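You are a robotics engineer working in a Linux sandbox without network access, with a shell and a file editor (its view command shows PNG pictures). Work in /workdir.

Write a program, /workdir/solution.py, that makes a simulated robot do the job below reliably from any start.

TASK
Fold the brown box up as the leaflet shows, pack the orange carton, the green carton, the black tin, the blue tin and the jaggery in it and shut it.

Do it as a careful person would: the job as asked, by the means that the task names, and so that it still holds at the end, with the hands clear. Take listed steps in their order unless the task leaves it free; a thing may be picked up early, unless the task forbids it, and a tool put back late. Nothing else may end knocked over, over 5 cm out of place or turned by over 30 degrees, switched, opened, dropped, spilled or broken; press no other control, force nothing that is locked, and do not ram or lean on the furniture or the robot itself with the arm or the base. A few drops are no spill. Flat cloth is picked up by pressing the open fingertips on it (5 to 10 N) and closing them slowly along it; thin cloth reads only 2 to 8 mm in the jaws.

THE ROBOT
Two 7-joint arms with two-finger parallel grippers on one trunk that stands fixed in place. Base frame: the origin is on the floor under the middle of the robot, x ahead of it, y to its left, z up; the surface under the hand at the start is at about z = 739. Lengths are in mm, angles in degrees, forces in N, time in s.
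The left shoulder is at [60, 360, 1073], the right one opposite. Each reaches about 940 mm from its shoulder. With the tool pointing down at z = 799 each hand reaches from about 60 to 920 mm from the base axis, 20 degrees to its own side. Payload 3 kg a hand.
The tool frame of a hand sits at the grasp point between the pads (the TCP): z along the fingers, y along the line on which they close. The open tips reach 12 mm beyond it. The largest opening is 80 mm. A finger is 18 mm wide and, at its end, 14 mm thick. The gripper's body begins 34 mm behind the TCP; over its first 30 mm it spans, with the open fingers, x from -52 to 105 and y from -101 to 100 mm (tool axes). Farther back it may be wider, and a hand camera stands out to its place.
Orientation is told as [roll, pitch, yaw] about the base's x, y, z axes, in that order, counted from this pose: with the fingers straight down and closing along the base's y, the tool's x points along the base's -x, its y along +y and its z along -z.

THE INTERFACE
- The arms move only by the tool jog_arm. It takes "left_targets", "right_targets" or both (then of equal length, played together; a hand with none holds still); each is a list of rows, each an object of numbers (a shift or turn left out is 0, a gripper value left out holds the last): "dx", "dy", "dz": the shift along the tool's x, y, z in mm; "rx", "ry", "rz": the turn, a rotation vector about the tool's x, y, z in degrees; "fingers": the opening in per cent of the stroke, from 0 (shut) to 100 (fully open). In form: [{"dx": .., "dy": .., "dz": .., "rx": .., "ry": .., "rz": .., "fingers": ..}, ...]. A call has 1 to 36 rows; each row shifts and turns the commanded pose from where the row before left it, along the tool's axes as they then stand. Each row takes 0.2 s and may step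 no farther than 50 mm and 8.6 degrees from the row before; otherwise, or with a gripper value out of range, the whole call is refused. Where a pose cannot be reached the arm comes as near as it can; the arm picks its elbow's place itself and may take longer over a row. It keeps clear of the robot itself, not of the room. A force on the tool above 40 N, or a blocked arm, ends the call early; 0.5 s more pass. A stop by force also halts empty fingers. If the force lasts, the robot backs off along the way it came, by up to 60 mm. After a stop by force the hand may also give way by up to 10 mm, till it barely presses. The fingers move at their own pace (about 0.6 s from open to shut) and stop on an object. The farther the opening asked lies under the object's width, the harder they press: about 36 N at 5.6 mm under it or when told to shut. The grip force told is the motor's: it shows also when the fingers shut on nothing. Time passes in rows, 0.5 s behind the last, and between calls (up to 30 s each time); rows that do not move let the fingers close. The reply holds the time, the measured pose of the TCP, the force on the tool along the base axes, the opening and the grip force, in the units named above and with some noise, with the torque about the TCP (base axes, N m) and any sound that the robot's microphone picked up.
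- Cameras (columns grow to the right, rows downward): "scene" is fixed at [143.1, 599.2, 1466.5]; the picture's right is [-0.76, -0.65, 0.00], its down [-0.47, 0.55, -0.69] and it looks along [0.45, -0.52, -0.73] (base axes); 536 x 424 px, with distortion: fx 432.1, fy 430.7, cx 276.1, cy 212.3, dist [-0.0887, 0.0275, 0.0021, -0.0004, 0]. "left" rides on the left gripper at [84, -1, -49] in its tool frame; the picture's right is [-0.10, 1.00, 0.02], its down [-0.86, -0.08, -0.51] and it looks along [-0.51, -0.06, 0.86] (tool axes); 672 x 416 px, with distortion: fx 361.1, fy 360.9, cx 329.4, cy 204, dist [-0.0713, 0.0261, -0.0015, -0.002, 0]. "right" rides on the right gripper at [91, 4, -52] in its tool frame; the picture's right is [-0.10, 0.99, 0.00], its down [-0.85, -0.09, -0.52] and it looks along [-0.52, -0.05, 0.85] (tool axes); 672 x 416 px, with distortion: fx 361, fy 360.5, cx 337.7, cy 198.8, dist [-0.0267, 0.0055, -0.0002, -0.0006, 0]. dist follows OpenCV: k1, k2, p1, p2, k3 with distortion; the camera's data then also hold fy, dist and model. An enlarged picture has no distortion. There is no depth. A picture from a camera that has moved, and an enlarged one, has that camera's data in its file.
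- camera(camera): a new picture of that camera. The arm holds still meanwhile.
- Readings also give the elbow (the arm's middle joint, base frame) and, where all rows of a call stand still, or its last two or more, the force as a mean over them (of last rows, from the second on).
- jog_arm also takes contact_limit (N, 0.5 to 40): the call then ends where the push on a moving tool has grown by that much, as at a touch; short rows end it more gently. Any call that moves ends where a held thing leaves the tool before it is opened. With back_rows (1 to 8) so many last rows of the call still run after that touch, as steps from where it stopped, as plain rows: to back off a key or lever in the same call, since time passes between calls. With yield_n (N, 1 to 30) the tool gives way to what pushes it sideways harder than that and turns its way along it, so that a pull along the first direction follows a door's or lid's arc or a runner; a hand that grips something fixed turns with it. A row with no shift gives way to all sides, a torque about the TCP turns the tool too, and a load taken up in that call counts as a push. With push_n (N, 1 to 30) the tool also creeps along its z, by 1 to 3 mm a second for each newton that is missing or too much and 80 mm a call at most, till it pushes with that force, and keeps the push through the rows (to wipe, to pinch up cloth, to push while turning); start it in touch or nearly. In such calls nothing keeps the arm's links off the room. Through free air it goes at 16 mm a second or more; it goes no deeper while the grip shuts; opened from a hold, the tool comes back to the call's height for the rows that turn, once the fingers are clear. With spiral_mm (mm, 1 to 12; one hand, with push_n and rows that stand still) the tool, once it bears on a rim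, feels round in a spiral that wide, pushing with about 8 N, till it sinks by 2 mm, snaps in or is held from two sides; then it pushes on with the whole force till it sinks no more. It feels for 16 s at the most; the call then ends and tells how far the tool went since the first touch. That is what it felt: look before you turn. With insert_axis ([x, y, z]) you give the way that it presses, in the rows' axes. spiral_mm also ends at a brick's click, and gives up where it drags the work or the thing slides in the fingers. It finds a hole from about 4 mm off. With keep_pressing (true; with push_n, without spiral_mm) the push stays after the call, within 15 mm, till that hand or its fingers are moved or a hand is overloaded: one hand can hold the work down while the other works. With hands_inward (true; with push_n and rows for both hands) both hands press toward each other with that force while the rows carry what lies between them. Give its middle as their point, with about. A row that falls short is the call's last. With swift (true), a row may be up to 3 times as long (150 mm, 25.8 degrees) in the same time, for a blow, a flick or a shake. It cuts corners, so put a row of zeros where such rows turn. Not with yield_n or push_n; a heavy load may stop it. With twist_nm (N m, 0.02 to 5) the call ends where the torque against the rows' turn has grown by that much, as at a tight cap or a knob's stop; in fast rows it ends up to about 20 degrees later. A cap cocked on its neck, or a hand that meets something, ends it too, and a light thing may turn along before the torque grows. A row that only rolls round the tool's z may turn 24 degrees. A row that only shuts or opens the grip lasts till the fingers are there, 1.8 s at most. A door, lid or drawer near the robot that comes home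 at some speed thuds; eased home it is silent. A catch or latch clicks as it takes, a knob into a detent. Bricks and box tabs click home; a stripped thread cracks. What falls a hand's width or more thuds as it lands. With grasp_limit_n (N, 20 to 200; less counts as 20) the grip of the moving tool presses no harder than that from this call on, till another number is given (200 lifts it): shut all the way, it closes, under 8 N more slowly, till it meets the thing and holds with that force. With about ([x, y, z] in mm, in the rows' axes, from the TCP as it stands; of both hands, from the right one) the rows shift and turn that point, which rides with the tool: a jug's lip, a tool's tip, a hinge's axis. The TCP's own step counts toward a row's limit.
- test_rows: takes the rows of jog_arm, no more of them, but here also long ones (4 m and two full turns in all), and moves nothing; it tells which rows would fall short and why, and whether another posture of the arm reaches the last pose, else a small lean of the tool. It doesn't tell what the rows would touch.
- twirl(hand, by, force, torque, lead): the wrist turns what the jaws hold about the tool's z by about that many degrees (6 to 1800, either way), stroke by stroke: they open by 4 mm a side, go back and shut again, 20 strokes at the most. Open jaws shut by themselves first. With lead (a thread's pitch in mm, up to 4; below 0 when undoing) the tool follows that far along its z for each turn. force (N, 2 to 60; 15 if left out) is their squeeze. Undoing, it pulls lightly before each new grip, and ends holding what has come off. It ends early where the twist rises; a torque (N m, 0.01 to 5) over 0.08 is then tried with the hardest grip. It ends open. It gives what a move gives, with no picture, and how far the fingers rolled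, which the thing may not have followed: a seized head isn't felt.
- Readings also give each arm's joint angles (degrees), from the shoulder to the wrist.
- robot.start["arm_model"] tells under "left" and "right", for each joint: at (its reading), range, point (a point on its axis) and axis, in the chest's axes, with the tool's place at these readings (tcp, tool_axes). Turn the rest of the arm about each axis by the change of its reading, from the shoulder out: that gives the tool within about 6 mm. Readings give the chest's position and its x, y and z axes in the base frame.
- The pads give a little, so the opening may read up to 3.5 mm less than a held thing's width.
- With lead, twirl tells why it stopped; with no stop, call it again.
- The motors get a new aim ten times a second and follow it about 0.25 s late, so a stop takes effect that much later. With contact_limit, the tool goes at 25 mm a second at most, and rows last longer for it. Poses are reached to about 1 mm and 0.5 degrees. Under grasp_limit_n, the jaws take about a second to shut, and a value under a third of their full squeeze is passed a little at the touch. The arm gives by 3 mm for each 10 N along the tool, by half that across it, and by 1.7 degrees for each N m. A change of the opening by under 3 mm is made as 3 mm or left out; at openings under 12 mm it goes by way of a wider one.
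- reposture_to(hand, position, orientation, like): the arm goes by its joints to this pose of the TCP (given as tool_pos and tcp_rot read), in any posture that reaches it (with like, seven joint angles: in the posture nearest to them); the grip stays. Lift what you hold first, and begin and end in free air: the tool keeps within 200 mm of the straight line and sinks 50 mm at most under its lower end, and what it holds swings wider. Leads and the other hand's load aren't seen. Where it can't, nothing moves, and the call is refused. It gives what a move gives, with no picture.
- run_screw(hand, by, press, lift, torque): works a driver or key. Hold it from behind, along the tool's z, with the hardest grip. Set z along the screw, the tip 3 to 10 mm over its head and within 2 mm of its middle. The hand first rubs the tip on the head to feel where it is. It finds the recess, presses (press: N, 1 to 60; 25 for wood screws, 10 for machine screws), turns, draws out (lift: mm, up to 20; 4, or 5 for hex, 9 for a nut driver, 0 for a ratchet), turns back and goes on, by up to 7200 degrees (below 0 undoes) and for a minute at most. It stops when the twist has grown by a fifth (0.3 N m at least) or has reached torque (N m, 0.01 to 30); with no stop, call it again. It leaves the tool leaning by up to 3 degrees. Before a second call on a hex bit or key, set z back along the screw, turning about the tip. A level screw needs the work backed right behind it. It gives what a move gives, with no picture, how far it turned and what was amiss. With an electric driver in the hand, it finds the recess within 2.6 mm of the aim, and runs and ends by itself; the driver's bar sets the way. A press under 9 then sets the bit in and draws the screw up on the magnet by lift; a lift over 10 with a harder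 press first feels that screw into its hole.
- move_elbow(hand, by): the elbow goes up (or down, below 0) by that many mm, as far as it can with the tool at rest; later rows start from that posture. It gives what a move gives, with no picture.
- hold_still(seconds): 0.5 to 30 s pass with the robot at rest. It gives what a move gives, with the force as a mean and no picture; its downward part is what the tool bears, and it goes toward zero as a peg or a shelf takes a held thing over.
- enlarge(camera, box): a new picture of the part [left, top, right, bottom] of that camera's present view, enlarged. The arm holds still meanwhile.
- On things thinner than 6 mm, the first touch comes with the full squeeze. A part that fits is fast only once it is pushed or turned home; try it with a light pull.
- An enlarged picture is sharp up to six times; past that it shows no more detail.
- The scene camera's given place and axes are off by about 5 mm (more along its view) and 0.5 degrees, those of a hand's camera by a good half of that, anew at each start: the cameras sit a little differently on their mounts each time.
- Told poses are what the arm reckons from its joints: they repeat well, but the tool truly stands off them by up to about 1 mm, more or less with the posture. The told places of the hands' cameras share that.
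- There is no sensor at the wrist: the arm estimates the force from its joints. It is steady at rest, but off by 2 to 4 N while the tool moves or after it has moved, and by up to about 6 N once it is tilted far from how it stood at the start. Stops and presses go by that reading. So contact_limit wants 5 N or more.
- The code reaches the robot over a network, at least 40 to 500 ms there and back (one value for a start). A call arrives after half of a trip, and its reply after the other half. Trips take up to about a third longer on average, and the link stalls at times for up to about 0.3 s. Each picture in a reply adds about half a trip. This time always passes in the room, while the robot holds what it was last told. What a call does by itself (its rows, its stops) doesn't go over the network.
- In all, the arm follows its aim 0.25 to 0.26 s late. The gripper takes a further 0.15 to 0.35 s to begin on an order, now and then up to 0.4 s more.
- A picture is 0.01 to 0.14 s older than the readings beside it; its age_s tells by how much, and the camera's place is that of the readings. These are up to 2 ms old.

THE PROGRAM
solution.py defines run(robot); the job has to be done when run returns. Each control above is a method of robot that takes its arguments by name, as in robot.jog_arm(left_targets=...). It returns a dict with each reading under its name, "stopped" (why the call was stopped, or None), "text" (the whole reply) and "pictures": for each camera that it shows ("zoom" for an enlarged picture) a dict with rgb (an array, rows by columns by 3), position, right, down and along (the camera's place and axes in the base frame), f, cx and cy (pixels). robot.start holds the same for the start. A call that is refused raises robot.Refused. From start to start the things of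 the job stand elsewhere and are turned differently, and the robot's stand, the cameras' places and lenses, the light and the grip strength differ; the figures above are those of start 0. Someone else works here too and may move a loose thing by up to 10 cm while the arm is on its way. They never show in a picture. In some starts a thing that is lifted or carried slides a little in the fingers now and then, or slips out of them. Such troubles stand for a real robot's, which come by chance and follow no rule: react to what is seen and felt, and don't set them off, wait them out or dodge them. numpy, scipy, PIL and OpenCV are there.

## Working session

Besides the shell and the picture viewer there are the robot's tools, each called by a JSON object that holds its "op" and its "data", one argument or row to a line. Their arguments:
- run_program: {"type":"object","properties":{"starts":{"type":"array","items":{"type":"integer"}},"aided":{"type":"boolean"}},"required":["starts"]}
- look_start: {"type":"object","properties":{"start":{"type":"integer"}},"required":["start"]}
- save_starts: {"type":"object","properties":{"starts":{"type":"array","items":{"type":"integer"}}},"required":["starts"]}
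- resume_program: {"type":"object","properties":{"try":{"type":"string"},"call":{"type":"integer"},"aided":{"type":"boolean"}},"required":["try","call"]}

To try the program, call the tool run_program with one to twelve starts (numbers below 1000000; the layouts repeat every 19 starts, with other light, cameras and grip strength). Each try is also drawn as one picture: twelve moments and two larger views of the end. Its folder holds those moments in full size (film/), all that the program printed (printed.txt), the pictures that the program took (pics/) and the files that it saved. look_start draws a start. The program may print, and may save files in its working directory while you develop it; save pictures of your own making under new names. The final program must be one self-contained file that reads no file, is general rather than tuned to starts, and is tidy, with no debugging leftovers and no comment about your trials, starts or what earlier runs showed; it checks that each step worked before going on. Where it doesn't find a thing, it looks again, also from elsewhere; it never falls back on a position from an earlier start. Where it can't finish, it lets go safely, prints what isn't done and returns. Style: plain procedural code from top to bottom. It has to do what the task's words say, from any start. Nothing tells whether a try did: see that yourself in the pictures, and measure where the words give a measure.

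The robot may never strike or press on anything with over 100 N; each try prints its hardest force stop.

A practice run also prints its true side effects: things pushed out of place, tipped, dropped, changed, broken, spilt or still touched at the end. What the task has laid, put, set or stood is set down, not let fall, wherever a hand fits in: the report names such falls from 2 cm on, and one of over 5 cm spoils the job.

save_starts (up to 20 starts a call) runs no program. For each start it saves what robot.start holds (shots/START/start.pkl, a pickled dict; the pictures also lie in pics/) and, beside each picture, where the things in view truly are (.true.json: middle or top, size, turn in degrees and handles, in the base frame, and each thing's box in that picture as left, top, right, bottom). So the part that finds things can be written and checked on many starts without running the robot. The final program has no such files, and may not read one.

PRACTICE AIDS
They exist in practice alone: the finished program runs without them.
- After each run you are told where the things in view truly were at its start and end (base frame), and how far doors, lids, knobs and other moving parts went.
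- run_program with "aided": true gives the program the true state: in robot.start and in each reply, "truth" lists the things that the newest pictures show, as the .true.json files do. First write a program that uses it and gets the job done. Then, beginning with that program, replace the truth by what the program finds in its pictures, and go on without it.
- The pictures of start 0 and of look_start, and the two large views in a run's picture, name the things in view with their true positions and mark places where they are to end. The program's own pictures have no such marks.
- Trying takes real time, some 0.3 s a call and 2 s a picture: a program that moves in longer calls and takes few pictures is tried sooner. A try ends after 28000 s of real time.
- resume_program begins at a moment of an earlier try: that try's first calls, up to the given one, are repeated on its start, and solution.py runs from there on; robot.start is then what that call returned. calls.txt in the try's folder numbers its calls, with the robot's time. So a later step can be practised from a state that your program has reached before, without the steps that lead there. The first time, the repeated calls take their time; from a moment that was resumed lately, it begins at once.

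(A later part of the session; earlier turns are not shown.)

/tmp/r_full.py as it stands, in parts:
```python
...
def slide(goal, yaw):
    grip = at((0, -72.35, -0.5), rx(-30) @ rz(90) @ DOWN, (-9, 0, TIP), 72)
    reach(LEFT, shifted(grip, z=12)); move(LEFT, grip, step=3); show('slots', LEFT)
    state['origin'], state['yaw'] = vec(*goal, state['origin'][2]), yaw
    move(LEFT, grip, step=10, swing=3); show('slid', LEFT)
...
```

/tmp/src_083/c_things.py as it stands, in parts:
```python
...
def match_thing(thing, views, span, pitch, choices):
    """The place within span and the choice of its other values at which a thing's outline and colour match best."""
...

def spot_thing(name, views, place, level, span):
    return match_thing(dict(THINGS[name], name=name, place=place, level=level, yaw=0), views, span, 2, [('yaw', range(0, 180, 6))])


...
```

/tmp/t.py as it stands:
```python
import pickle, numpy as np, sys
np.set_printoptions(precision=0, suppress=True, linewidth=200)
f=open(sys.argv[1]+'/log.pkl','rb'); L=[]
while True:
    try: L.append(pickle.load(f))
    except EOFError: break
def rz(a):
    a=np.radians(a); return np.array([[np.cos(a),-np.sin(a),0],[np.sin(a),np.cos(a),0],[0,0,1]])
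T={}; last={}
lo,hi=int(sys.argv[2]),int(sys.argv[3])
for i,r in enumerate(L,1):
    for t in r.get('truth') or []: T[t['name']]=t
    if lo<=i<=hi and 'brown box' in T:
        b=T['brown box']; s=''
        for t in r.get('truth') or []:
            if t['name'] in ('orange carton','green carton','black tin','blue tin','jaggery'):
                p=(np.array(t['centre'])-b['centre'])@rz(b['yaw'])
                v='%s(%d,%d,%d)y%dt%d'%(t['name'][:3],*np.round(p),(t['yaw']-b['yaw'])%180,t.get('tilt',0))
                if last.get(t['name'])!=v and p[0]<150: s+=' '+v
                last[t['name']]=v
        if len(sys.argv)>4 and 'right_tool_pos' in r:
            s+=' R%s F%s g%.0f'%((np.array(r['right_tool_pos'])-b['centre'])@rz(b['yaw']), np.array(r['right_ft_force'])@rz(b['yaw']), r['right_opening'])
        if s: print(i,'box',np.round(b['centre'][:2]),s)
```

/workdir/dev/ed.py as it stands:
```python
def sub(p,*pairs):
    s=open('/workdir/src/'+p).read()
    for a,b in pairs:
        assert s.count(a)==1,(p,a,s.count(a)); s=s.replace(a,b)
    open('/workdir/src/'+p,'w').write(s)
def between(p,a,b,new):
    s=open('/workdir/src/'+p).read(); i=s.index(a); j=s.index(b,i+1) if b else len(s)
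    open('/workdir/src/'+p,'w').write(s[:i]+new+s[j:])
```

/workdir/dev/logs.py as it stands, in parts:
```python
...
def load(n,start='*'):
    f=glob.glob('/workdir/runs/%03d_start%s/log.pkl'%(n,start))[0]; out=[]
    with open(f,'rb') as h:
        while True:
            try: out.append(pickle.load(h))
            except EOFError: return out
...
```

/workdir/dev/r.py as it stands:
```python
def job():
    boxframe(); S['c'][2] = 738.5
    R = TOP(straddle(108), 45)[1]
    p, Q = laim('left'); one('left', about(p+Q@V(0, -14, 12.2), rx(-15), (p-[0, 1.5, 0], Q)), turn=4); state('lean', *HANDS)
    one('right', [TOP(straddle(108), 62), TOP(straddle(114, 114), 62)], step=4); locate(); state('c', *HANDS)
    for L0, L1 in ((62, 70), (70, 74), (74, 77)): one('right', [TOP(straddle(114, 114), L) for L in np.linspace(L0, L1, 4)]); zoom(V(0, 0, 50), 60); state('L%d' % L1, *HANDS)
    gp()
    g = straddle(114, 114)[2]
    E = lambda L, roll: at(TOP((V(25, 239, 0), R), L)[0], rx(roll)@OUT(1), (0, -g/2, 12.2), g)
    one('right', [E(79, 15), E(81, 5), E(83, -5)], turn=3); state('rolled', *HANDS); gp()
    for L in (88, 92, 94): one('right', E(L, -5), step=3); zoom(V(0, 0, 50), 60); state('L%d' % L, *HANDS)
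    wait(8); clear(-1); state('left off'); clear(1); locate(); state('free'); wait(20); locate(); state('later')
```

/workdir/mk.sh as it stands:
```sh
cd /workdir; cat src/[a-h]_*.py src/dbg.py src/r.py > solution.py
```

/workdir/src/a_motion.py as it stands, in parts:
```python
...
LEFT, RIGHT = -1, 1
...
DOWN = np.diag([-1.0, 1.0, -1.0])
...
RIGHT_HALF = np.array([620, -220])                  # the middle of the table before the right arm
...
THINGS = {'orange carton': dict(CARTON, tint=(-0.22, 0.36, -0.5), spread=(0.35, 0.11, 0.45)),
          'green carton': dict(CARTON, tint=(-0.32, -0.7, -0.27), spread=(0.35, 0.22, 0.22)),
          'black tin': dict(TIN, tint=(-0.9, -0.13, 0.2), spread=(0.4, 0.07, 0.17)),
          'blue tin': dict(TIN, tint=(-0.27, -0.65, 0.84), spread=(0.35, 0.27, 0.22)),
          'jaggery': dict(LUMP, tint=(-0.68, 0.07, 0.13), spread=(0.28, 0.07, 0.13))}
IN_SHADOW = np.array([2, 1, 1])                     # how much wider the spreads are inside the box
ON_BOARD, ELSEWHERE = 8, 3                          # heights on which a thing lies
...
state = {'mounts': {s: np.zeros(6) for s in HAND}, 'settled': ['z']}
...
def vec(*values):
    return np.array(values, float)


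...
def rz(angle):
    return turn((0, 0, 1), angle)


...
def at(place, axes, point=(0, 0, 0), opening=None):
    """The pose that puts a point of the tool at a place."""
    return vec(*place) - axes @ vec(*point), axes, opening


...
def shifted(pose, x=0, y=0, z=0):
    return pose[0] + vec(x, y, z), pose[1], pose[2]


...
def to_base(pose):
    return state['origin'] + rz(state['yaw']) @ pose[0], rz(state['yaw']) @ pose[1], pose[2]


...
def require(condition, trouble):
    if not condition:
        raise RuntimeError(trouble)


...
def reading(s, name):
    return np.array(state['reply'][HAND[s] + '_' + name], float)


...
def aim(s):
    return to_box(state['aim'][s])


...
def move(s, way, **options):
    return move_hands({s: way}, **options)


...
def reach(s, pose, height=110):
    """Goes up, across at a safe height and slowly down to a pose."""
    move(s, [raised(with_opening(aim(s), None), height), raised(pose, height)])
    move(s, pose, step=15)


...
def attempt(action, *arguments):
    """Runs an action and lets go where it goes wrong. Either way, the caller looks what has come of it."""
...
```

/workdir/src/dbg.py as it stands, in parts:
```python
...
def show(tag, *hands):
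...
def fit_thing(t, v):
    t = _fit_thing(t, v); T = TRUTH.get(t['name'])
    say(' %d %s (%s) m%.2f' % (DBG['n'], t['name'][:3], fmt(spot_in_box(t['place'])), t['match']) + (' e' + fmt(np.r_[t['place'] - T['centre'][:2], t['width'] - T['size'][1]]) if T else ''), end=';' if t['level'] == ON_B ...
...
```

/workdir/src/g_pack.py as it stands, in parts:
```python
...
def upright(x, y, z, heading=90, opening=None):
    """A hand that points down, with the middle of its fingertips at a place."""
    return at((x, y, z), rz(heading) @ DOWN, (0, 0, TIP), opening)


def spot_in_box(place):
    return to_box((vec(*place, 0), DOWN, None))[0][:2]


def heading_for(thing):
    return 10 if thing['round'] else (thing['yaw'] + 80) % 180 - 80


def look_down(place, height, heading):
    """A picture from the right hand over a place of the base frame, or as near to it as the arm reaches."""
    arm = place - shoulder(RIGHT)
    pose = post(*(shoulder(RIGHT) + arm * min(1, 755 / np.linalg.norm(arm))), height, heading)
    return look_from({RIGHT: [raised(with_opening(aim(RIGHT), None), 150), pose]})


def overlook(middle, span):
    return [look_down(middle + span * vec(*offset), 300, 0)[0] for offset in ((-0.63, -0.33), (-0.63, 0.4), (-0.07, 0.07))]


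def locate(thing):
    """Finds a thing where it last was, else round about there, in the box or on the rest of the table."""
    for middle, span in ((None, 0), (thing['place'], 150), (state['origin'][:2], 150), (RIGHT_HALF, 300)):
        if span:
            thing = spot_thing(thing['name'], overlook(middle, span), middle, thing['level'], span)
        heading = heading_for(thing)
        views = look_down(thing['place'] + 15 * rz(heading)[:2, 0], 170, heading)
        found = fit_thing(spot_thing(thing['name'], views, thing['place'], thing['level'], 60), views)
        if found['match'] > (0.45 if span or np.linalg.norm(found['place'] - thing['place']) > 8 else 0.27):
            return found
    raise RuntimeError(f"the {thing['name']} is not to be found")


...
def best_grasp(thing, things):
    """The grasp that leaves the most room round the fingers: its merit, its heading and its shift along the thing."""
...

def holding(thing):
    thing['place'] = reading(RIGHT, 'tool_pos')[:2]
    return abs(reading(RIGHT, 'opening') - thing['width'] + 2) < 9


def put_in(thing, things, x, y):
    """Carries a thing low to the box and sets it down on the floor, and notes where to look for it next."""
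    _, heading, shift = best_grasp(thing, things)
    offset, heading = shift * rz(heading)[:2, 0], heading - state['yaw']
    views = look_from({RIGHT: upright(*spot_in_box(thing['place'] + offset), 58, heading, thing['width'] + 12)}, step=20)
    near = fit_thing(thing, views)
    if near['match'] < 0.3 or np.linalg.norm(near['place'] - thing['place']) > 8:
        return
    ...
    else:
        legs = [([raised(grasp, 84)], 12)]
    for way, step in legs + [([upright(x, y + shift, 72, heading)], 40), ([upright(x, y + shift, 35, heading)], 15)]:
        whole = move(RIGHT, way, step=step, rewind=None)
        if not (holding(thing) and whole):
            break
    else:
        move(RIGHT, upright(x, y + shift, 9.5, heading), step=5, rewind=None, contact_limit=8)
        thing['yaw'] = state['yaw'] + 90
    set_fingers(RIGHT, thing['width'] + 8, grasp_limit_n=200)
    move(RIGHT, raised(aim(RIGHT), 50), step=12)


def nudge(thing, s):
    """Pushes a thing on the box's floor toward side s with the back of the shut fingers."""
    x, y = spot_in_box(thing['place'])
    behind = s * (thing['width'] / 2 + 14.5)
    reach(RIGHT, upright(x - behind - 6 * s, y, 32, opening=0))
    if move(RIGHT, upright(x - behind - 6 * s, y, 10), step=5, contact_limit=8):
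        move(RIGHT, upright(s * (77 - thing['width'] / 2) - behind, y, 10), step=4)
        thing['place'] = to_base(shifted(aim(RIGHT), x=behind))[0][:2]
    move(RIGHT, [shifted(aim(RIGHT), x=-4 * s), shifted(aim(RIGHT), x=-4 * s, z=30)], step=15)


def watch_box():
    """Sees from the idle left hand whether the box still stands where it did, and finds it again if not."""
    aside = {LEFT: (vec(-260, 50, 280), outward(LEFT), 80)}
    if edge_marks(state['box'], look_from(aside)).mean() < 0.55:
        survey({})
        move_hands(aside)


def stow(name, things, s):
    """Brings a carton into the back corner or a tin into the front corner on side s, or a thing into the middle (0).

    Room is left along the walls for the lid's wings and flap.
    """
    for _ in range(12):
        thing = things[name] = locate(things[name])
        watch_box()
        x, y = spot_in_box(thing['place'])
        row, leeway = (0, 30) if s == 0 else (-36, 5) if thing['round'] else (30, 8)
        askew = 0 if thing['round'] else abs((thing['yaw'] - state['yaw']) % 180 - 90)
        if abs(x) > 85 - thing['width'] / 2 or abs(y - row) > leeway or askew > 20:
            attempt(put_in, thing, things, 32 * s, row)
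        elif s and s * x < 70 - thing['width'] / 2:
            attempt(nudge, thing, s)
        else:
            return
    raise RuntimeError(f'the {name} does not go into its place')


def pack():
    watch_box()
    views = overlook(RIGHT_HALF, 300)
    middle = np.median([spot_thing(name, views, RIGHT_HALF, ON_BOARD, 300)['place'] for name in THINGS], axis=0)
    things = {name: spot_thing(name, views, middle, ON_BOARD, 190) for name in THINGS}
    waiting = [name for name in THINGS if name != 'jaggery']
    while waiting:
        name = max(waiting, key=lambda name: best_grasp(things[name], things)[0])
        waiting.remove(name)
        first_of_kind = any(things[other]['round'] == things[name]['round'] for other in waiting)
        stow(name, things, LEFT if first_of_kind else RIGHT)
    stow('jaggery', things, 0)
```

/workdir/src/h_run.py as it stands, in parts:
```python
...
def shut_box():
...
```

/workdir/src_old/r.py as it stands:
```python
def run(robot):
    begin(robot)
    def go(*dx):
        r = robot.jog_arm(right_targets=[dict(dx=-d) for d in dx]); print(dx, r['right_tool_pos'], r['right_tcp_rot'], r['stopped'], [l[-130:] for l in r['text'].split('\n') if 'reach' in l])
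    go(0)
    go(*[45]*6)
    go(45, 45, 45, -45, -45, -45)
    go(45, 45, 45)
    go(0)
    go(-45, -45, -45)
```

View /tmp/m.png

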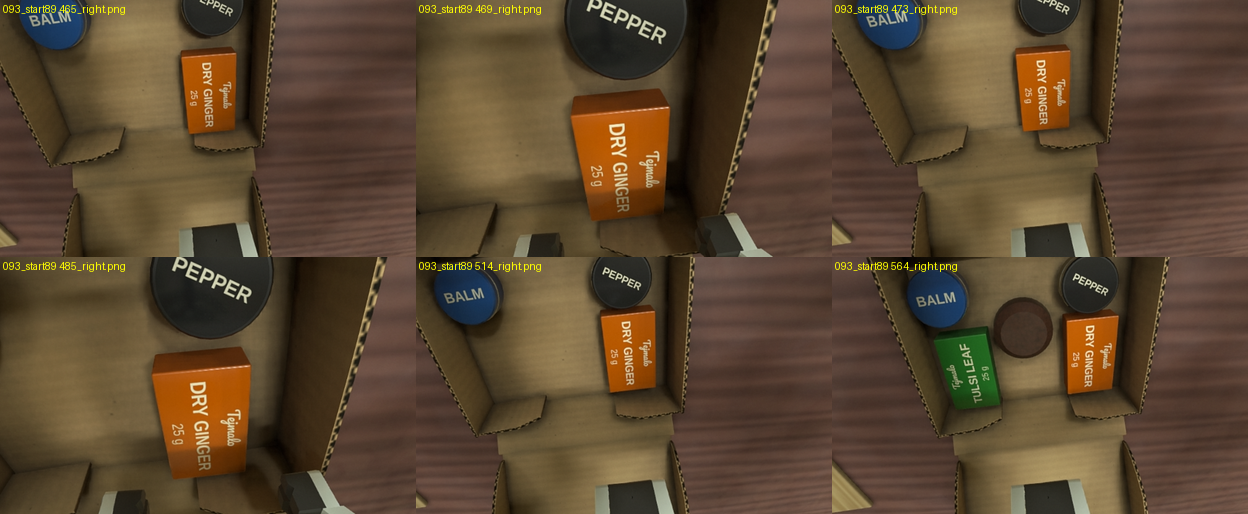

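```bash
cd /workdir/dev && cat ed.py res.py && python - <<'E'
from ed import *
sub('g_pack', ('''    for middle, span in ((None, 0), (thing['place'], 150), (state['origin'][:2], 150), (RIGHT_HALF, 300)):
        if span:
            thing = spot_thing(thing['name'], overlook(middle, span), middle, thing['level'], span)
        heading = heading_for(thing)
        views = look_down(thing['place'] + 15 * rz(heading)[:2, 0], 170, heading)
        found = fit_thing(spot_thing(thing['name'], views, thing['place'], thing['level'], 60), views)
        if found['match'] > (0.45 if span or np.linalg.norm(found['place'] - thing['place']) > 8 else 0.27):
            return found
''', '''    for middle, span in ((None, 0), (thing['place'], 150), (state['origin'][:2], 150), (RIGHT_HALF, 300)):
        if span:
            thing = spot_thing(thing['name'], overlook(middle, span), middle, thing['level'], span)
        heading = heading_for(thing)
        views = look_down(thing['place'] + 15 * rz(heading)[:2, 0], 170, heading)
        found = fit_thing(spot_thing(thing['name'], views, thing['place'], thing['level'], 60), views)
        shift = np.linalg.norm(found['place'] - thing['place'])
        if shift < 55 and found['match'] > (0.45 if span or shift > 8 else 0.27):
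            return found
'''))
E
```

```text
def sub(p,*pairs):
    s=open('/workdir/src/'+p).read()
    for a,b in pairs:
        assert s.count(a)==1,(p,a,s.count(a)); s=s.replace(a,b)
    open('/workdir/src/'+p,'w').write(s)
def between(p,a,b,new):
    s=open('/workdir/src/'+p).read(); i=s.index(a); j=s.index(b,i+1) if b else len(s)
    open('/workdir/src/'+p,'w').write(s[:i]+new+s[j:])
"""python dev/res.py run start call  (body on stdin) -> src/r.py that resumes with the saved state"""
import sys,pickle,numpy as np,os,textwrap
run,st,n=map(int,sys.argv[1:4]); S=None
with open('/workdir/runs/%03d_start%d/state.pkl'%(run,st),'rb') as f:
    while True:
        try: k,s=pickle.load(f)
        except EOFError: break
        if k<=n or S is None: S=s
r=lambda a: 'vec(%s)'%','.join('%.3f'%x for x in a)
open('/workdir/src/r.py','w').write('def run(robot):\n    begin(robot, box=%r, mounts={-1:%s,1:%s}, card=%s, edge=(%s,%s))\n    if state["box"].get("front wall",0)>84: state["box"].update(LOCKED); state["settled"] += LOCKED\n    try:\n%s\n    except RuntimeError as e: print("FAILED", str(e)[:90]); peek("stop", 1)\n'%({k:round(float(v),2) for k,v in S['box'].items()},r(S['mounts'][-1]),r(S['mounts'][1]),r(S['card']),*map(r,S.get('edge',((0,0,0),(1,0,0)))),textwrap.indent(sys.stdin.read(),' '*8)))
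os.system('sh /workdir/mk.sh')Traceback (most recent call last):
  File "<stdin>", line 2, in <module>
  File "/workdir/dev/ed.py", line 2, in sub
    s=open('/workdir/src/'+p).read()
      ~~~~^^^^^^^^^^^^^^^^^^^
FileNotFoundError: [Errno 2] No such file or directory: '/workdir/src/g_pack'
```

```bash
cd /workdir && python - <<'E'
import re,glob,numpy as np
D=[];P=[]
for f in sorted(glob.glob('runs/08[46]_*/notes.txt')+glob.glob('runs/093_*/notes.txt')):
    m=re.findall(r' (\d+) (bla|blu|ora|gre|jag) \((-?\d+),(-?\d+)\) m([\d.]+) e(-?\d+),(-?\d+)',open(f).read())
    for a,b in zip(m,m[1:]):
        if a[1]==b[1] and int(b[0])-int(a[0])<=4 and int(a[2])>150 and int(b[2])>150:
            D.append((round(np.hypot(int(a[2])-int(b[2]),int(a[3])-int(b[3])),1),f[5:16],a[1],a[4],b[4],a[5:],b[5:]))
        if abs(int(b[2]))<90 and b[1]!='jag': P.append((b[1] in('bla','blu'),abs(int(b[2])),int(b[3]),float(b[4])))
D.sort(reverse=True); print(len(D)); print(*D[:10],sep='\n')
P=np.array(P)
for k in (0,1):
    for lo,hi in ((0,42),(42,99)):
        q=P[(P[:,0]==k)&(P[:,1]>=lo)&(P[:,1]<hi)]; print(k,lo,len(q),np.percentile(q[:,1:],(0,5,50,95,100),axis=0).T.round(2).tolist())
E
```

```text
127
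(np.float64(78.2), '086_start68', 'jag', '0.04', '0.13', ('-49', '13'), ('-14', '-4'))
(np.float64(75.9), '086_start71', 'bla', '0.00', '0.71', ('-7', '76'), ('-1', '1'))
(np.float64(67.4), '093_start89', 'ora', '0.00', '0.48', ('32', '-68'), ('0', '-9'))
(np.float64(57.1), '084_start59', 'bla', '0.01', '0.76', ('15', '55'), ('-1', '0'))
(np.float64(52.9), '086_start75', 'bla', '0.03', '0.68', ('-1', '53'), ('1', '0'))
(np.float64(34.7), '093_start77', 'blu', '0.00', '0.76', ('-21', '-27'), ('1', '-1'))
(np.float64(21.3), '086_start63', 'ora', '0.35', '0.74', ('23', '-11'), ('4', '-2'))
(np.float64(20.0), '093_start89', 'ora', '0.77', '0.00', ('1', '1'), ('32', '-68'))
(np.float64(19.7), '093_start77', 'blu', '0.68', '0.00', ('2', '0'), ('-21', '-27'))
(np.float64(18.4), '086_start71', 'bla', '0.80', '0.00', ('2', '2'), ('-7', '76'))
0 0 45 [[30.0, 31.0, 32.0, 34.0, 34.0], [28.0, 28.0, 31.0, 33.0, 37.0], [0.65, 0.69, 0.83, 0.9, 0.91]]
0 42 48 [[44.0, 52.0, 55.0, 58.0, 59.0], [27.0, 28.35, 31.0, 37.0, 40.0], [0.63, 0.69, 0.81, 0.92, 0.94]]
1 0 44 [[29.0, 31.0, 32.0, 33.0, 33.0], [-42.0, -40.0, -38.0, -33.0, -32.0], [0.53, 0.54, 0.67, 0.82, 0.86]]
1 42 48 [[51.0, 53.35, 56.0, 59.65, 63.0], [-41.0, -40.65, -37.0, -30.7, -29.0], [0.4, 0.47, 0.61, 0.78, 0.81]]
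```

```bash
cd /workdir && python - <<'E'
import re,glob,numpy as np
D=[]
for f in sorted(glob.glob('runs/08[46]_*/notes.txt')+glob.glob('runs/093_*/notes.txt')):
    m=re.findall(r' (\d+) (bla|blu|ora|gre|jag) \((-?\d+),(-?\d+)\) m([\d.]+) e(-?\d+),(-?\d+)',open(f).read())
    for n in ('bla','blu','ora','gre','jag'):
        q=[a for a in m if a[1]==n]
        if len(q)>(3 if n=='jag' else 4): print(f[5:16],n,' '.join('%s(%s,%s)m%s[%s,%s]'%((a[0],)+a[2:]) for a in q))
        elif len(q)>1: D.append(np.hypot(int(q[0][2])-int(q[1][2]),int(q[0][3])-int(q[1][3])))
print(np.sort(D)[-12:].round(1))
E
```

```text
084_start13 blu 374(383,101)m0.77[3,-1] 378(383,99)m0.72[1,-1] 387(241,-17)m0.79[2,-1] 391(241,-20)m0.83[-1,-2] 403(32,-36)m0.75[2,0] 412(59,-37)m0.81[3,-1]
084_start59 bla 309(345,-63)m0.67[-1,0] 313(353,-52)m0.01[15,55] 315(401,-83)m0.76[-1,0] 319(401,-83)m0.82[-1,0] 331(-33,-40)m0.69[-1,0] 340(-56,-40)m0.62[-0,-1]
084_start64 jag 419(397,117)m0.91[0,0] 423(398,116)m0.85[-1,-1] 435(1,-1)m0.33[0,-1] 443(-0,-1)m0.34[0,0] 451(1,-0)m0.34[1,-1] 459(63,-80)m0.21[-77,-66]
086_start63 ora 431(370,222)m0.82[6,-3] 435(362,214)m0.35[23,-11] 437(348,198)m0.74[4,-2] 441(347,197)m0.80[3,-1] 453(-32,31)m0.89[2,0] 462(-55,32)m0.88[3,0]
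086_start68 jag 418(284,-103)m0.96[-2,-2] 422(297,-102)m0.04[-49,13] 424(346,-41)m0.13[-14,-4] 432(346,-28)m0.96[-1,-1] 436(347,-29)m0.87[-2,-2] 448(4,-1)m0.74[-2,-2]
086_start71 bla 312(292,127)m0.80[2,2] 316(285,144)m0.00[-7,76] 318(359,127)m0.71[-1,1] 322(359,128)m0.83[0,1] 334(-32,-38)m0.78[1,0] 343(-56,-37)m0.74[2,1]
086_start75 bla 370(294,34)m0.71[-1,0] 374(294,35)m0.03[-1,53] 376(345,21)m0.68[1,0] 380(346,21)m0.90[1,-1] 392(32,-40)m0.67[-0,-0] 401(57,-41)m0.60[1,-2]
093_start77 blu 341(399,72)m0.68[2,0] 345(389,89)m0.00[-21,-27] 347(370,118)m0.76[1,-1] 351(369,118)m0.83[1,0] 363(33,-33)m0.80[4,1] 372(57,-32)m0.79[3,1]
093_start79 gre 400(481,-151)m0.76[1,-3] 404(469,-154)m0.70[-4,8] 406(476,-153)m0.82[-2,2] 410(471,-154)m0.79[-4,6] 422(33,31)m0.80[-1,-1] 431(58,31)m0.74[-1,-2]
093_start83 bla 306(257,89)m0.66[-2,-1] 310(258,88)m0.58[-3,-2] 322(-32,-33)m0.58[-0,-1] 331(-57,-30)m0.48[3,-0] 335(-63,-29)m0.41[4,6] 339(-61,-35)m0.50[3,1] 351(-60,-30)m0.40[2,4] 355(-56,-39)m0.47[-1,-3]
093_start89 ora 383(443,239)m0.77[1,1] 387(427,227)m0.00[32,-68] 389(363,206)m0.48[0,-9] 393(356,207)m0.85[0,-1] 405(-31,37)m0.82[-2,0] 414(-53,40)m0.79[1,0] 418(-54,37)m0.70[-2,0] 422(-56,40)m0.80[2,0] 434(-44,37)m0.71[-1,0] 445(-32,30)m0.85[-0,1] 462(-54,30)m0.84[1,0]
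[2.2 2.2 2.8 3.  3.  3.  3.  3.2 3.2 3.2 3.2 5.8]
```

```bash
cd /workdir/dev && python - <<'E'
from ed import *
between('g_pack.py','def locate(thing):','def distance_to','''def inspect(thing):
    heading = heading_for(thing)
    views = look_down(thing['place'] + 15 * rz(heading)[:2, 0], 170, heading)
    return fit_thing(spot_thing(thing['name'], views, thing['place'], thing['level'], 60), views)


def locate(thing):
    """Finds a thing where it last was, else round about there, in the box or on the rest of the table."""
    for middle, span in ((None, 0), (thing['place'], 150), (state['origin'][:2], 150), (RIGHT_HALF, 300)):
        if span:
            thing = spot_thing(thing['name'], overlook(middle, span), middle, thing['level'], span)
        found = inspect(thing)
        moved = np.linalg.norm(found['place'] - thing['place']) > 8
        if moved:
            found = inspect(found)
        if found['match'] > (0.45 if span or moved else 0.27):
            return found
    raise RuntimeError(f"the {thing['name']} is not to be found")


''')
E
grep -n "spread" ../src/*.py
```

```text
../src/a_motion.py:41:# Colours against the card's, as shade, red over green and blue over green, with their spreads.
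../src/a_motion.py:42:THINGS = {'orange carton': dict(CARTON, tint=(-0.22, 0.36, -0.5), spread=(0.35, 0.11, 0.45)),
../src/a_motion.py:43:          'green carton': dict(CARTON, tint=(-0.32, -0.7, -0.27), spread=(0.35, 0.22, 0.22)),
../src/a_motion.py:44:          'black tin': dict(TIN, tint=(-0.9, -0.13, 0.2), spread=(0.4, 0.07, 0.17)),
../src/a_motion.py:45:          'blue tin': dict(TIN, tint=(-0.27, -0.65, 0.84), spread=(0.35, 0.27, 0.22)),
../src/a_motion.py:46:          'jaggery': dict(LUMP, tint=(-0.68, 0.07, 0.13), spread=(0.28, 0.07, 0.13))}
../src/a_motion.py:47:IN_SHADOW = np.array([2, 1, 1])                     # how much wider the spreads are inside the box
../src/c_things.py:27:    misfit = np.fmin(np.linalg.norm((tint_of(plan) - state['card'] - thing['tint']) / thing['spread'], axis=-1), 3.5).astype(np.float32)
../src/g_pack.py:93:    thing.update(level=ELSEWHERE, spread=IN_SHADOW * THINGS[thing['name']]['spread'])
```

```bash
cd /workdir/dev && python - <<'E'
from ed import *
sub('g_pack.py', ('''def watch_box():''','''def slide(thing, x, y):
    """Draws a thing over the box's floor with the shut fingers on its top."""
    start = spot_in_box(thing['place'])
    touch = np.clip(start, -58, 58)
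    reach(RIGHT, upright(*touch, 32, opening=0))
    require(not move(RIGHT, upright(*touch, 12), step=1.5, contact_limit=6), 'the thing is not under the hand')
    pressed = shifted(aim(RIGHT), z=-2)
    move(RIGHT, [pressed, shifted(pressed, *((x, y) - start))], step=3)
    thing['place'] = to_base(at((x, y, 0), DOWN))[0][:2]
    move(RIGHT, shifted(aim(RIGHT), z=30), step=15)


def watch_box():'''),
('''        row, leeway = (0, 30) if s == 0 else (-36, 5) if thing['round'] else (30, 8)
''','''        row, leeway = (0, 30) if s == 0 else (-36 if thing['round'] else 30, 5 if abs(x) < 42 else 8)
'''),
('''        if abs(x) > 85 - thing['width'] / 2 or abs(y - row) > leeway or askew > 20:
            attempt(put_in, thing, things, 32 * s, row)
''','''        astray = abs(x) > 85 - thing['width'] / 2 or abs(y - row) > leeway or askew > 20
        if astray and max(abs(x), abs(y)) < 75 and best_grasp(thing, things)[0] < -1:
            attempt(slide, thing, 32 * s, row)
        elif astray:
            attempt(put_in, thing, things, 32 * s, row)
'''),
('''    waiting = [name for name in THINGS if name != 'jaggery']
''','''    waiting, sides = [name for name in THINGS if name != 'jaggery'], {}
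'''),
('''        stow(name, things, LEFT if first_of_kind else RIGHT)
    stow('jaggery', things, 0)
''','''        sides[name] = LEFT if first_of_kind else RIGHT
        stow(name, things, sides[name])
    # The corners are looked over again while the fingers still have room in the middle.
    for name, s in {**sides, 'jaggery': 0}.items():
        stow(name, things, s)
'''))
E
cd /workdir; python dev/res.py 93 89 491 <<'E'
base = lambda x, y: to_base(at((x, y, 0), DOWN))[0][:2]
things = {n: dict(THINGS[n], name=n, place=base(*p), level=ELSEWHERE, yaw=state['yaw'] + 90, spread=IN_SHADOW * THINGS[n]['spread']) for n, p in {'black tin': (-57, -33), 'blue tin': (59, -33), 'orange carton': (-54, 30), 'green carton': (55, 33)}.items()}
things['jaggery'] = dict(THINGS['jaggery'], name='jaggery', place=vec(738, -74), level=ON_BOARD, yaw=0)
for n, s in zip(things, (-1, 1, -1, 1, 0)):
    if s == 0:
        slide(things['green carton'], 32, 30); stow('green carton', things, 1)
        slide(things['black tin'], -32, -36); stow('black tin', things, -1)
    stow(n, things, s)
shut_box(); show('end')
E
```

```text
(no output)
```

{"op": "resume_program", "data": {
  "try": "093_start89",
  "call": 491,
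  "aided": true
}}

```text
start 89: the program ran to its end; ended at 1240 s after 143 calls; force stops 0; side effects: none; picture: runs/094_start89/film.png
truly, at the start (base frame, mm): brown box middle [605.0, 253.0, 733.0], turned 56.0 degrees; orange carton middle [835.0, -233.0, 750.0], turned 84.0 degrees; brown box inside top [604.0, 254.0, 735.0], turned 56.0 degrees; green carton middle [713.0, -264.0, 750.0], turned 114.0 degrees; black tin middle [813.0, -123.0, 750.0], turned 73.0 degrees; blue tin middle [703.0, -188.0, 750.0], turned 149.0 degrees; jaggery middle [738.0, -74.0, 750.0], turned 44.0 degrees; brown box left back ear middle [454.0, 214.0, 733.0], turned to 0.0 degrees (shut 90.0, open 0.0); brown box left lid wing middle [375.0, 280.0, 733.0], turned to 0.0 degrees (shut 90.0, open 0.0); brown box back wall middle [519.0, 311.0, 733.0], turned to -0.0 degrees (shut 90.0, open 0.0); brown box left side middle [540.0, 156.0, 733.0], turned to 0.0 degrees (shut 90.0, open 0.0); brown box lid middle [437.0, 366.0, 733.0], turned to -0.0 degrees (shut 90.0, open 0.0); brown box lid flap middle [358.0, 419.0, 733.0], turned to -0.0 degrees (shut 90.0, open 0.0); brown box left front ear middle [627.0, 97.0, 733.0], turned to -0.0 degrees (shut 90.0, open 0.0); brown box right back ear middle [584.0, 407.0, 733.0], turned to 0.0 degrees (shut 90.0, open 0.0); brown box right lid wing middle [493.0, 456.0, 733.0], turned to 0.0 degrees (shut 90.0, open 0.0)
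truly, at the end (base frame, mm): brown box middle [522.0, 183.0, 733.0], turned -78.0 degrees; brown box right lid wing middle [542.0, 101.0, 775.0], turned to 98.7 degrees (shut 90.0, open 0.0); brown box left lid wing middle [506.0, 268.0, 774.0], turned to 92.2 degrees (shut 90.0, open 0.0); brown box right side middle [541.0, 94.0, 758.0], turned to 90.6 degrees (shut 90.0, open 0.0); brown box lid middle [530.0, 185.0, 793.0], turned to 85.6 degrees (shut 90.0, open 0.0); brown box left side middle [502.0, 273.0, 758.0], turned to 88.8 degrees (shut 90.0, open 0.0); brown box back wall middle [601.0, 200.0, 758.0], turned to 86.9 degrees (shut 90.0, open 0.0); brown box lid flap middle [456.0, 169.0, 782.0], turned to 91.5 degrees (shut 90.0, open 0.0); brown box wall top middle [448.0, 167.0, 784.0], turned to 83.3 degrees (shut 90.0, open 0.0); brown box inner wall middle [451.0, 168.0, 759.0], turned to 95.9 degrees (shut 90.0, open 0.0); brown box front wall middle [444.0, 166.0, 758.0], turned to 89.5 degrees (shut 90.0, open 0.0); remedy board middle [754.0, -169.0, 736.0], turned -163.0 degrees
truly, parts that move: brown box left back ear turns from 90 (shut) to 0 (open) degrees: 0 at the start, -59.6 to 159.5 on the way, 89.3 at the end; brown box left lid wing turns from 90 (shut) to 0 (open) degrees: 0 at the start, -0.3 to 165.8 on the way, 92.2 at the end; brown box back wall turns from 90 (shut) to 0 (open) degrees: -0 at the start, -2 to 90.6 on the way, 86.9 at the end; brown box left side turns from 90 (shut) to 0 (open) degrees: 0 at the start, 0 to 155 on the way, 88.8 at the end; brown box lid turns from 90 (shut) to 0 (open) degrees: -0 at the start, -0.4 to 85.9 on the way, 85.6 at the end; brown box lid flap turns from 90 (shut) to 0 (open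) degrees: -0 at the start, -0 to 112.5 on the way, 91.5 at the end; brown box left front ear turns from 90 (shut) to 0 (open) degrees: -0 at the start, -59.6 to 155 on the way, 89.6 at the end; brown box right back ear turns from 90 (shut) to 0 (open) degrees: 0 at the start, -53.2 to 159.2 on the way, 89.4 at the end
FAILED the lid will not stay shut
143 stop: l(-140.0,51.1,280.2)F(-2,1,-1)g80.1 r(139.8,51.0,279.6)F(1,-0,1)g80.1 box(-0,1,1)y-1t0 RBE=89 RW=99 RS=91 LID=86 BW=87 WT=83 RFE=90 LBE=89 IW=96 LS=89 LFE=90 FW=90 LW=92 FL=92
```

```bash
cd /workdir && cat runs/094_start89/notes.txt | cut -c1-400;  python /tmp/t.py runs/094_start89 0 143
```

```text
 2 bla (-51,-31) m0.64 e2,0,-1
[w 0.84 0.43 0.27] 6 blu (65,-35) m0.74 e0,1,-4
[w 0.84 0.48 0.28] 10 ora (-54,30) m0.84 e1,0,-0
[w 0.83 0.42 0.25] 14 gre (57,34) m0.85 e2,-1,-1
[w 0.83 0.49 0.29]  19 STOP in row 8 (right hand): the force on the tool changed by as much as 
 23 gre (32,28) m0.86 e-2,-0,-1;[w 0.82 0.49 0.31] 32 gre (57,30) m0.85 e1,0,-0
[w 0.83 0.48 0.30]  37 STOP in row 8 (right hand): the force on the tool changed by as much as 
 41 bla (-33,-40) m0.78 e-1,0,-1;[w 0.84 0.43 0.31] 50 bla (-56,-38) m0.76 e-1,2,-2
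[w 0.83 0.42 0.30] 54 jag (292,157) m0.93 e-1,0,0;[w 0.83 0.49 0.32] 58 jag (292,158) m0.93 e0,0,2; 70 jag (3,-3) m0.90 e-2,-1,1;[w 0.85 0.42 0.30]79 t1087 box 525,181,-78 m0.84 err -0,-0,0,-0 BW=39 LID=-1
119 t1183 box 522,183,-77 m0.77 err -1,-0,0,1 BW=87 FL=65/92 LID=86
  122 STOP in row 12 (right hand): the force on the tool changed by as much as
130 t1208 box 522,183,-77 m0.76 err -1,-0,0,1 BW=87 FL=65/92 LID=87
  133 STOP in row 12 (right hand): the force on the tool changed by as much as
141 t1234 box 521,183,-77 m0.76 err -1,-0,0,1 LBE=80/89 BW=87 FL=65/92 LID=86
1 box [525. 181.]  ora(-53,29,12)y90t0 gre(57,31,12)y90t0 bla(-51,-33,12)y151t0 blu(66,-36,12)y0t0
24 box [525. 182.]  ora(-52,28,12)y90t0 gre(34,29,12)y90t0 bla(-50,-34,12)y151t0 blu(67,-37,12)y0t0
33 box [525. 181.]  ora(-53,29,12)y90t0 gre(58,28,12)y89t0 bla(-51,-33,12)y151t0 blu(66,-36,12)y0t0
42 box [525. 181.]  bla(-32,-39,12)y151t0
51 box [525. 181.]  bla(-54,-38,12)y149t0
71 box [525. 181.]  jag(3,-2,13)y33t0
119 box [523. 183.]  ora(-53,28,12)y90t0 gre(57,28,12)y89t0 bla(-53,-40,12)y150t0 blu(63,-39,12)y2t0 jag(3,-4,13)y34t0
130 box [523. 183.]  bla(-54,-41,12)y150t0 blu(63,-40,12)y2t0
141 box [522. 183.]  bla(-53,-40,12)y150t0
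```

```bash
cd /workdir && cat > /tmp/u.py <<'E'
import pickle, numpy as np, sys, glob
def rz(a):
    a=np.radians(a); return np.array([[np.cos(a),-np.sin(a),0],[np.sin(a),np.cos(a),0],[0,0,1]])
N=('orange carton','green carton','black tin','blue tin','jaggery'); G={n:[] for n in N}; W={n:[] for n in N}
for d in sorted(sum((glob.glob('runs/%s_*'%p) for p in sys.argv[1:]),[])):
    f=open(d+'/log.pkl','rb'); T={}; P={}; wings=None
    while True:
        try: r=pickle.load(f)
        except EOFError: break
        for t in r.get('truth') or []: T[t['name']]=t
        if T.get('brown box lid',{}).get('now',0)>30: break
        b=T.get('brown box')
        for t in r.get('truth') or []:
            if t['name'] in N: P[t['name']]=(np.array(t['centre'])-b['centre'])@rz(b['yaw']),t['size']
        if r.get('right_finger_force',0)>10 and 35<r['right_opening']<60:
            for n in N:
                if n in T and np.linalg.norm(np.array(T[n]['centre'])-r['right_tool_pos'])<25: G[n].append(r['right_opening']-T[n]['size'][1]); W[n].append(T[n]['size'][1])
    print(d[5:], 'LW%d RW%d'%tuple(T['brown box %s lid wing'%s]['now'] for s in ('left','right')), ' '.join('%s %+d y%d'%(n[:3],round(p[0]+np.sign(p[0])*z[1]/2),round(p[1])) for n,(p,z) in P.items() if n!='jaggery'))
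for n in N: print(n,np.percentile(G[n],(0,50,100)).round(1),np.percentile(W[n],(0,50,100)))
E
python /tmp/u.py 084 086 093
```

```text
084_start13 LW90 RW96 ora -78 y27 gre +74 y29 bla -78 y-38 blu +80 y-39
084_start58 LW94 RW96 ora +76 y30 gre -75 y28 bla -78 y-38 blu +78 y-38
084_start59 LW92 RW93 ora -76 y24 gre +77 y28 bla -75 y-42 blu +78 y-37
084_start60 LW93 RW97 ora -77 y36 gre +78 y35 bla -75 y-37 blu +77 y-36
084_start61 LW0 RW1 ora +456 y-47 gre +416 y42 bla +339 y-11 blu +380 y-95
084_start64 LW90 RW95 ora -76 y32 gre +78 y32 bla -74 y-37 blu +76 y-39
086_start63 LW94 RW98 ora -77 y28 gre +75 y28 bla -79 y-45 blu +77 y-43
086_start65 LW96 RW94 ora -75 y29 gre +77 y29 bla -76 y-40 blu +78 y-39
086_start68 LW94 RW94 ora -74 y34 gre +78 y31 bla -73 y-34 blu +79 y-36
086_start69 LW96 RW97 ora -75 y31 gre +74 y32 bla -74 y-37 blu +76 y-38
086_start71 LW92 RW96 ora +75 y29 gre -76 y29 bla -78 y-39 blu +80 y-43
086_start72 LW97 RW96 ora -75 y31 gre +79 y30 bla -76 y-37 blu +76 y-38
086_start73 LW94 RW96 ora +76 y34 gre -76 y34 bla -75 y-37 blu +76 y-37
086_start75 LW92 RW97 ora -75 y31 gre +77 y29 bla +76 y-41 blu -75 y-41
086_start81 LW97 RW98 ora +77 y29 gre -72 y29 bla +79 y-40 blu -77 y-39
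093_start100 LW94 RW96 ora +78 y31 gre -74 y29 bla +79 y-38 blu -75 y-37
093_start76 LW94 RW98 ora -77 y32 gre +77 y31 bla -75 y-35 blu +76 y-36
093_start77 LW94 RW96 ora +75 y29 gre -78 y24 bla -78 y-39 blu +79 y-35
093_start78 LW93 RW96 ora -76 y29 gre +77 y28 bla -72 y-37 blu +76 y-35
093_start79 LW94 RW96 ora -74 y33 gre +78 y32 bla -76 y-33 blu +78 y-34
093_start82 LW92 RW95 ora -76 y25 gre +76 y27 bla -77 y-42 blu +77 y-39
093_start83 LW91 RW98 ora -75 y33 gre +79 y33 bla -74 y-31 blu +76 y-33
093_start89 LW92 RW98 ora -75 y29 gre +79 y31 bla -73 y-33 blu +88 y-36
orange carton [-1.9 -1.3 -0.5] [40. 43. 45.]
green carton [-1.9 -1.3 -0.5] [40.  42.5 45. ]
black tin [-0.6  0.1  0.5] [40. 41. 46.]
blue tin [-0.7 -0.2  0.4] [40. 41. 46.]
jaggery [-7.  -3.8 -2.7] [48.  52.5 54. ]
```

```bash
cd /workdir && cat dev/surv.py; head -5 runs/093_start89/calls.txt; ls dev
```

```text
"""re-reads every logged survey with the present code, against what the run itself read"""
import sys; sys.path.insert(0,'/workdir/dev')
from vt import *
from multiprocessing import Pool
W=lambda e: {k:(0,0,{'lid':99,'back wall':100}.get(k,120)) for k in e}
SH={'back wall':88,'lid':92,'lid flap':88}
full=lambda b: dict({k:0 for k in FOLDS},**b)
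def one(a):
    n,st=a; S=states(n,st); m.state['mounts']=S[-1][1]['mounts']; out=[]; cnt=0; lo=[]; hi=[]; G=[g for g in shots(n,st) if len(g[1])==2]
    for (_,p),(k,s) in zip(S,S[1:]):
        prev,tb=p['box'],s['box']; V=[g for g in G if g[0]<k][-1][1]
        m.state['settled']=['z']+(list(m.LOCKED) if prev.get('front wall',0)>80 else [])
        exp={k:round(tb[k]/5)*5+3 for k in tb if k in FOLDS and abs(tb[k]-prev.get(k,0))>6}
        shut=tb.get('lid',0)>70
        if shut: exp=SH
        if not exp or prev.get('lid',0)>70: continue
        b=m._read_box([dict(prev,**exp),prev],V,W(exp)); cnt+=1
        if shut: hi.append('%.0f/%.0f g%.1f'%(m.merit(b,V),m.merit(prev,V),180-b['back wall']-b['lid']))
        else:
            bad=[k for k in exp if abs(b[k]-tb[k])>4 and k not in ('wall top','inner wall')]
            if bad or max(abs(b[k]-tb[k]) for k in m.PLACE)>2.5: out.append(diff(full(b),full(tb),4))
            if 'lid flap' in exp:
                c=m.fit_box(dict(b,**{'back wall':100,'lid':79,'lid flap':65}),V,list(SH))
                lo.append('%.0f/%.0f'%(m.merit(b,V),m.merit(c,V)))
    return st,cnt,'open/false',lo,'shut/false',hi,out
if __name__=='__main__':
    for r in Pool(2).imap(one,[(84,s) for s in (13,64,58,59,60)]+[(86,s) for s in (81,63,65,68,69,71,72,73,75)]): print(*r)
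1 1.8 s jog_arm
2 2.0 s camera
3 2.4 s camera
4 5.6 s jog_arm
5 5.8 s camera
cal.py
dry.py
e1.py
e10.py
e11.py
e12.py
e13.py
e14.py
e15.py
e16.py
e2.py
e3.py
e4.py
e5.py
e6.py
e7.py
e8.py
e9.py
ear.py
ed.py
edge.py
f1.py
fake.py
fam.py
kin.py
layout.py
lib0.py
lib1.py
logs.py
plan.py
plan2.py
plan3.py
r.py
r_data.py
r_full.py
r_job.py
res.py
room.py
scan.py
shut.py
slack.py
surv.py
sv.py
th.py
top.py
vis0.py
vt.py
```

```bash
cd /workdir && cat dev/vt.py; cd dev; python - <<'E'
from ed import *
sub('c_things.py', ('''def spot_thing(name, views, place, level, span):
    return match_thing(dict(THINGS[name], name=name, place=place, level=level, yaw=0), views, span, 2, [('yaw', range(0, 180, 6))])
''','''def spot_thing(thing, views, place, span):
    return match_thing(dict(thing, place=place, yaw=0), views, span, 2, [('yaw', range(0, 180, 6))])
'''))
sub('g_pack.py',
("spot_thing(thing['name'], views, thing['place'], thing['level'], 60)","spot_thing(thing, views, thing['place'], 60)"),
("spot_thing(thing['name'], overlook(middle, span), middle, thing['level'], span)","spot_thing(thing, overlook(middle, span), middle, span)"),
('''    middle = np.median([spot_thing(name, views, RIGHT_HALF, ON_BOARD, 300)['place'] for name in THINGS], axis=0)
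    things = {name: spot_thing(name, views, middle, ON_BOARD, 190) for name in THINGS}
''','''    things = {name: spot_thing(dict(THINGS[name], name=name, level=ON_BOARD), views, RIGHT_HALF, 300) for name in THINGS}
    middle = np.median([thing['place'] for thing in things.values()], axis=0)
    things = {name: spot_thing(thing, views, middle, 190) for name, thing in things.items()}
'''),
('''        thing['yaw'] = state['yaw'] + 90
''','''        thing['yaw'] = state['yaw'] + 90
'''),
('''def holding(thing):
    thing['place'] = reading(RIGHT, 'tool_pos')[:2]
    return abs(reading(RIGHT, 'opening') - thing['width'] + 2) < 9
''','''def holding(thing):
    """Whether a thing is still between the fingers. Notes where it is, and its width as they feel it."""
    thing['place'], width = reading(RIGHT, 'tool_pos')[:2], reading(RIGHT, 'opening') + 1
    held = abs(width - thing['width'] + 1) < 9
    if held:
        thing['felt'] = width
    return held


def half_width(thing):
    return thing.get('felt', thing['width']) / 2
'''),
("behind = s * (thing['width'] / 2 + 14.5)","behind = s * (half_width(thing) + 14.5)"),
("upright(s * (77 - thing['width'] / 2) - behind, y, 10)","upright(s * (76 - half_width(thing)) - behind, y, 10)"),
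("astray = abs(x) > 85 - thing['width'] / 2 or","astray = abs(x) + half_width(thing) > 82 or"),
("elif s and s * x < 70 - thing['width'] / 2:","elif s and s * x + half_width(thing) < 69:"),
)
E
: > ../src/r.py; sh ../mk.sh
```

```text
import sys; sys.path.insert(0,'/workdir/dev')
from logs import *
import vis0, cv2, time
FOLDS=[p[0] for p in m.box_model()[0][1:]]
def shots(n,start='*',T=None):
    """groups of pictures taken in a row: (tag, views, truth so far)"""
    L=load(n,start); d=glob.glob('/workdir/runs/%03d_start%s'%(n,start))[0]
    K=[k for k,r in enumerate(L) if k and 'taken' in r]
    fs=dict(zip(K,sorted(glob.glob(d+'/pics/*.png'),key=lambda f:int(f.split('/')[-1].split('_')[0]))[3 if glob.glob(d+'/pics/000_*') else 1:])); T=dict(T or {}); out=[]
    for k,r in enumerate(L):
        T.update({t['name']:t for t in r.get('truth') or []})
        if 'left_tool_pos' in r: m.state.update(reply=r,origin=r['frame'][0],yaw=r['frame'][1])
        if k in fs and 'zoom' not in fs[k] and 'scene' not in fs[k]:
            if k-1 not in fs or not out: out.append([k,[],None])
            out[-1][1].append(m.as_view(1 if 'right' in fs[k] else -1,vis0.load(fs[k]))); out[-1][2]=dict(T)
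    return out
def diff(a,b,tol=2): return ' '.join('%s %.1f'%(k,a[k]-b[k]) for k in ('x','y','z','yaw'))+' |'+''.join(' %s %d/%d'%(m.SHORT[k],round(a[k]),round(b[k])) for k in FOLDS if abs(a[k]-b[k])>tol)
def true_box(T):
    b=T['brown box']; box=dict(x=b['centre'][0],y=b['centre'][1],z=b['centre'][2]-1.5,yaw=b['yaw'])
    box.update({n:T.get('brown box '+n,{}).get('now',0) for n in FOLDS}); return box
def draw(box,views,k=1):
    out=[]
    for v,(P,t) in zip(views,m.box_edges(box,views)):
        im=cv2.resize(v['rgb'][:,:,::-1].astype(np.uint8),None,fx=k,fy=k,interpolation=cv2.INTER_CUBIC); s=m.showing(box,v,P)
        for (u,w),c in zip(m.project(v,P[s]),m.edge_marks(box,[v])): cv2.circle(im,(int((u+.5)*k*16-8),int((w+.5)*k*16-8)),18,(0,255*float(c),255*float(1-c)),-1,cv2.LINE_AA,4)
        out.append(im)
    return np.hstack(out)
def states(n,st):
    out=[]
    with open('/workdir/runs/%03d_start%d/state.pkl'%(n,st),'rb') as f:
        while True:
            try: out.append(pickle.load(f))
            except EOFError: return out
```

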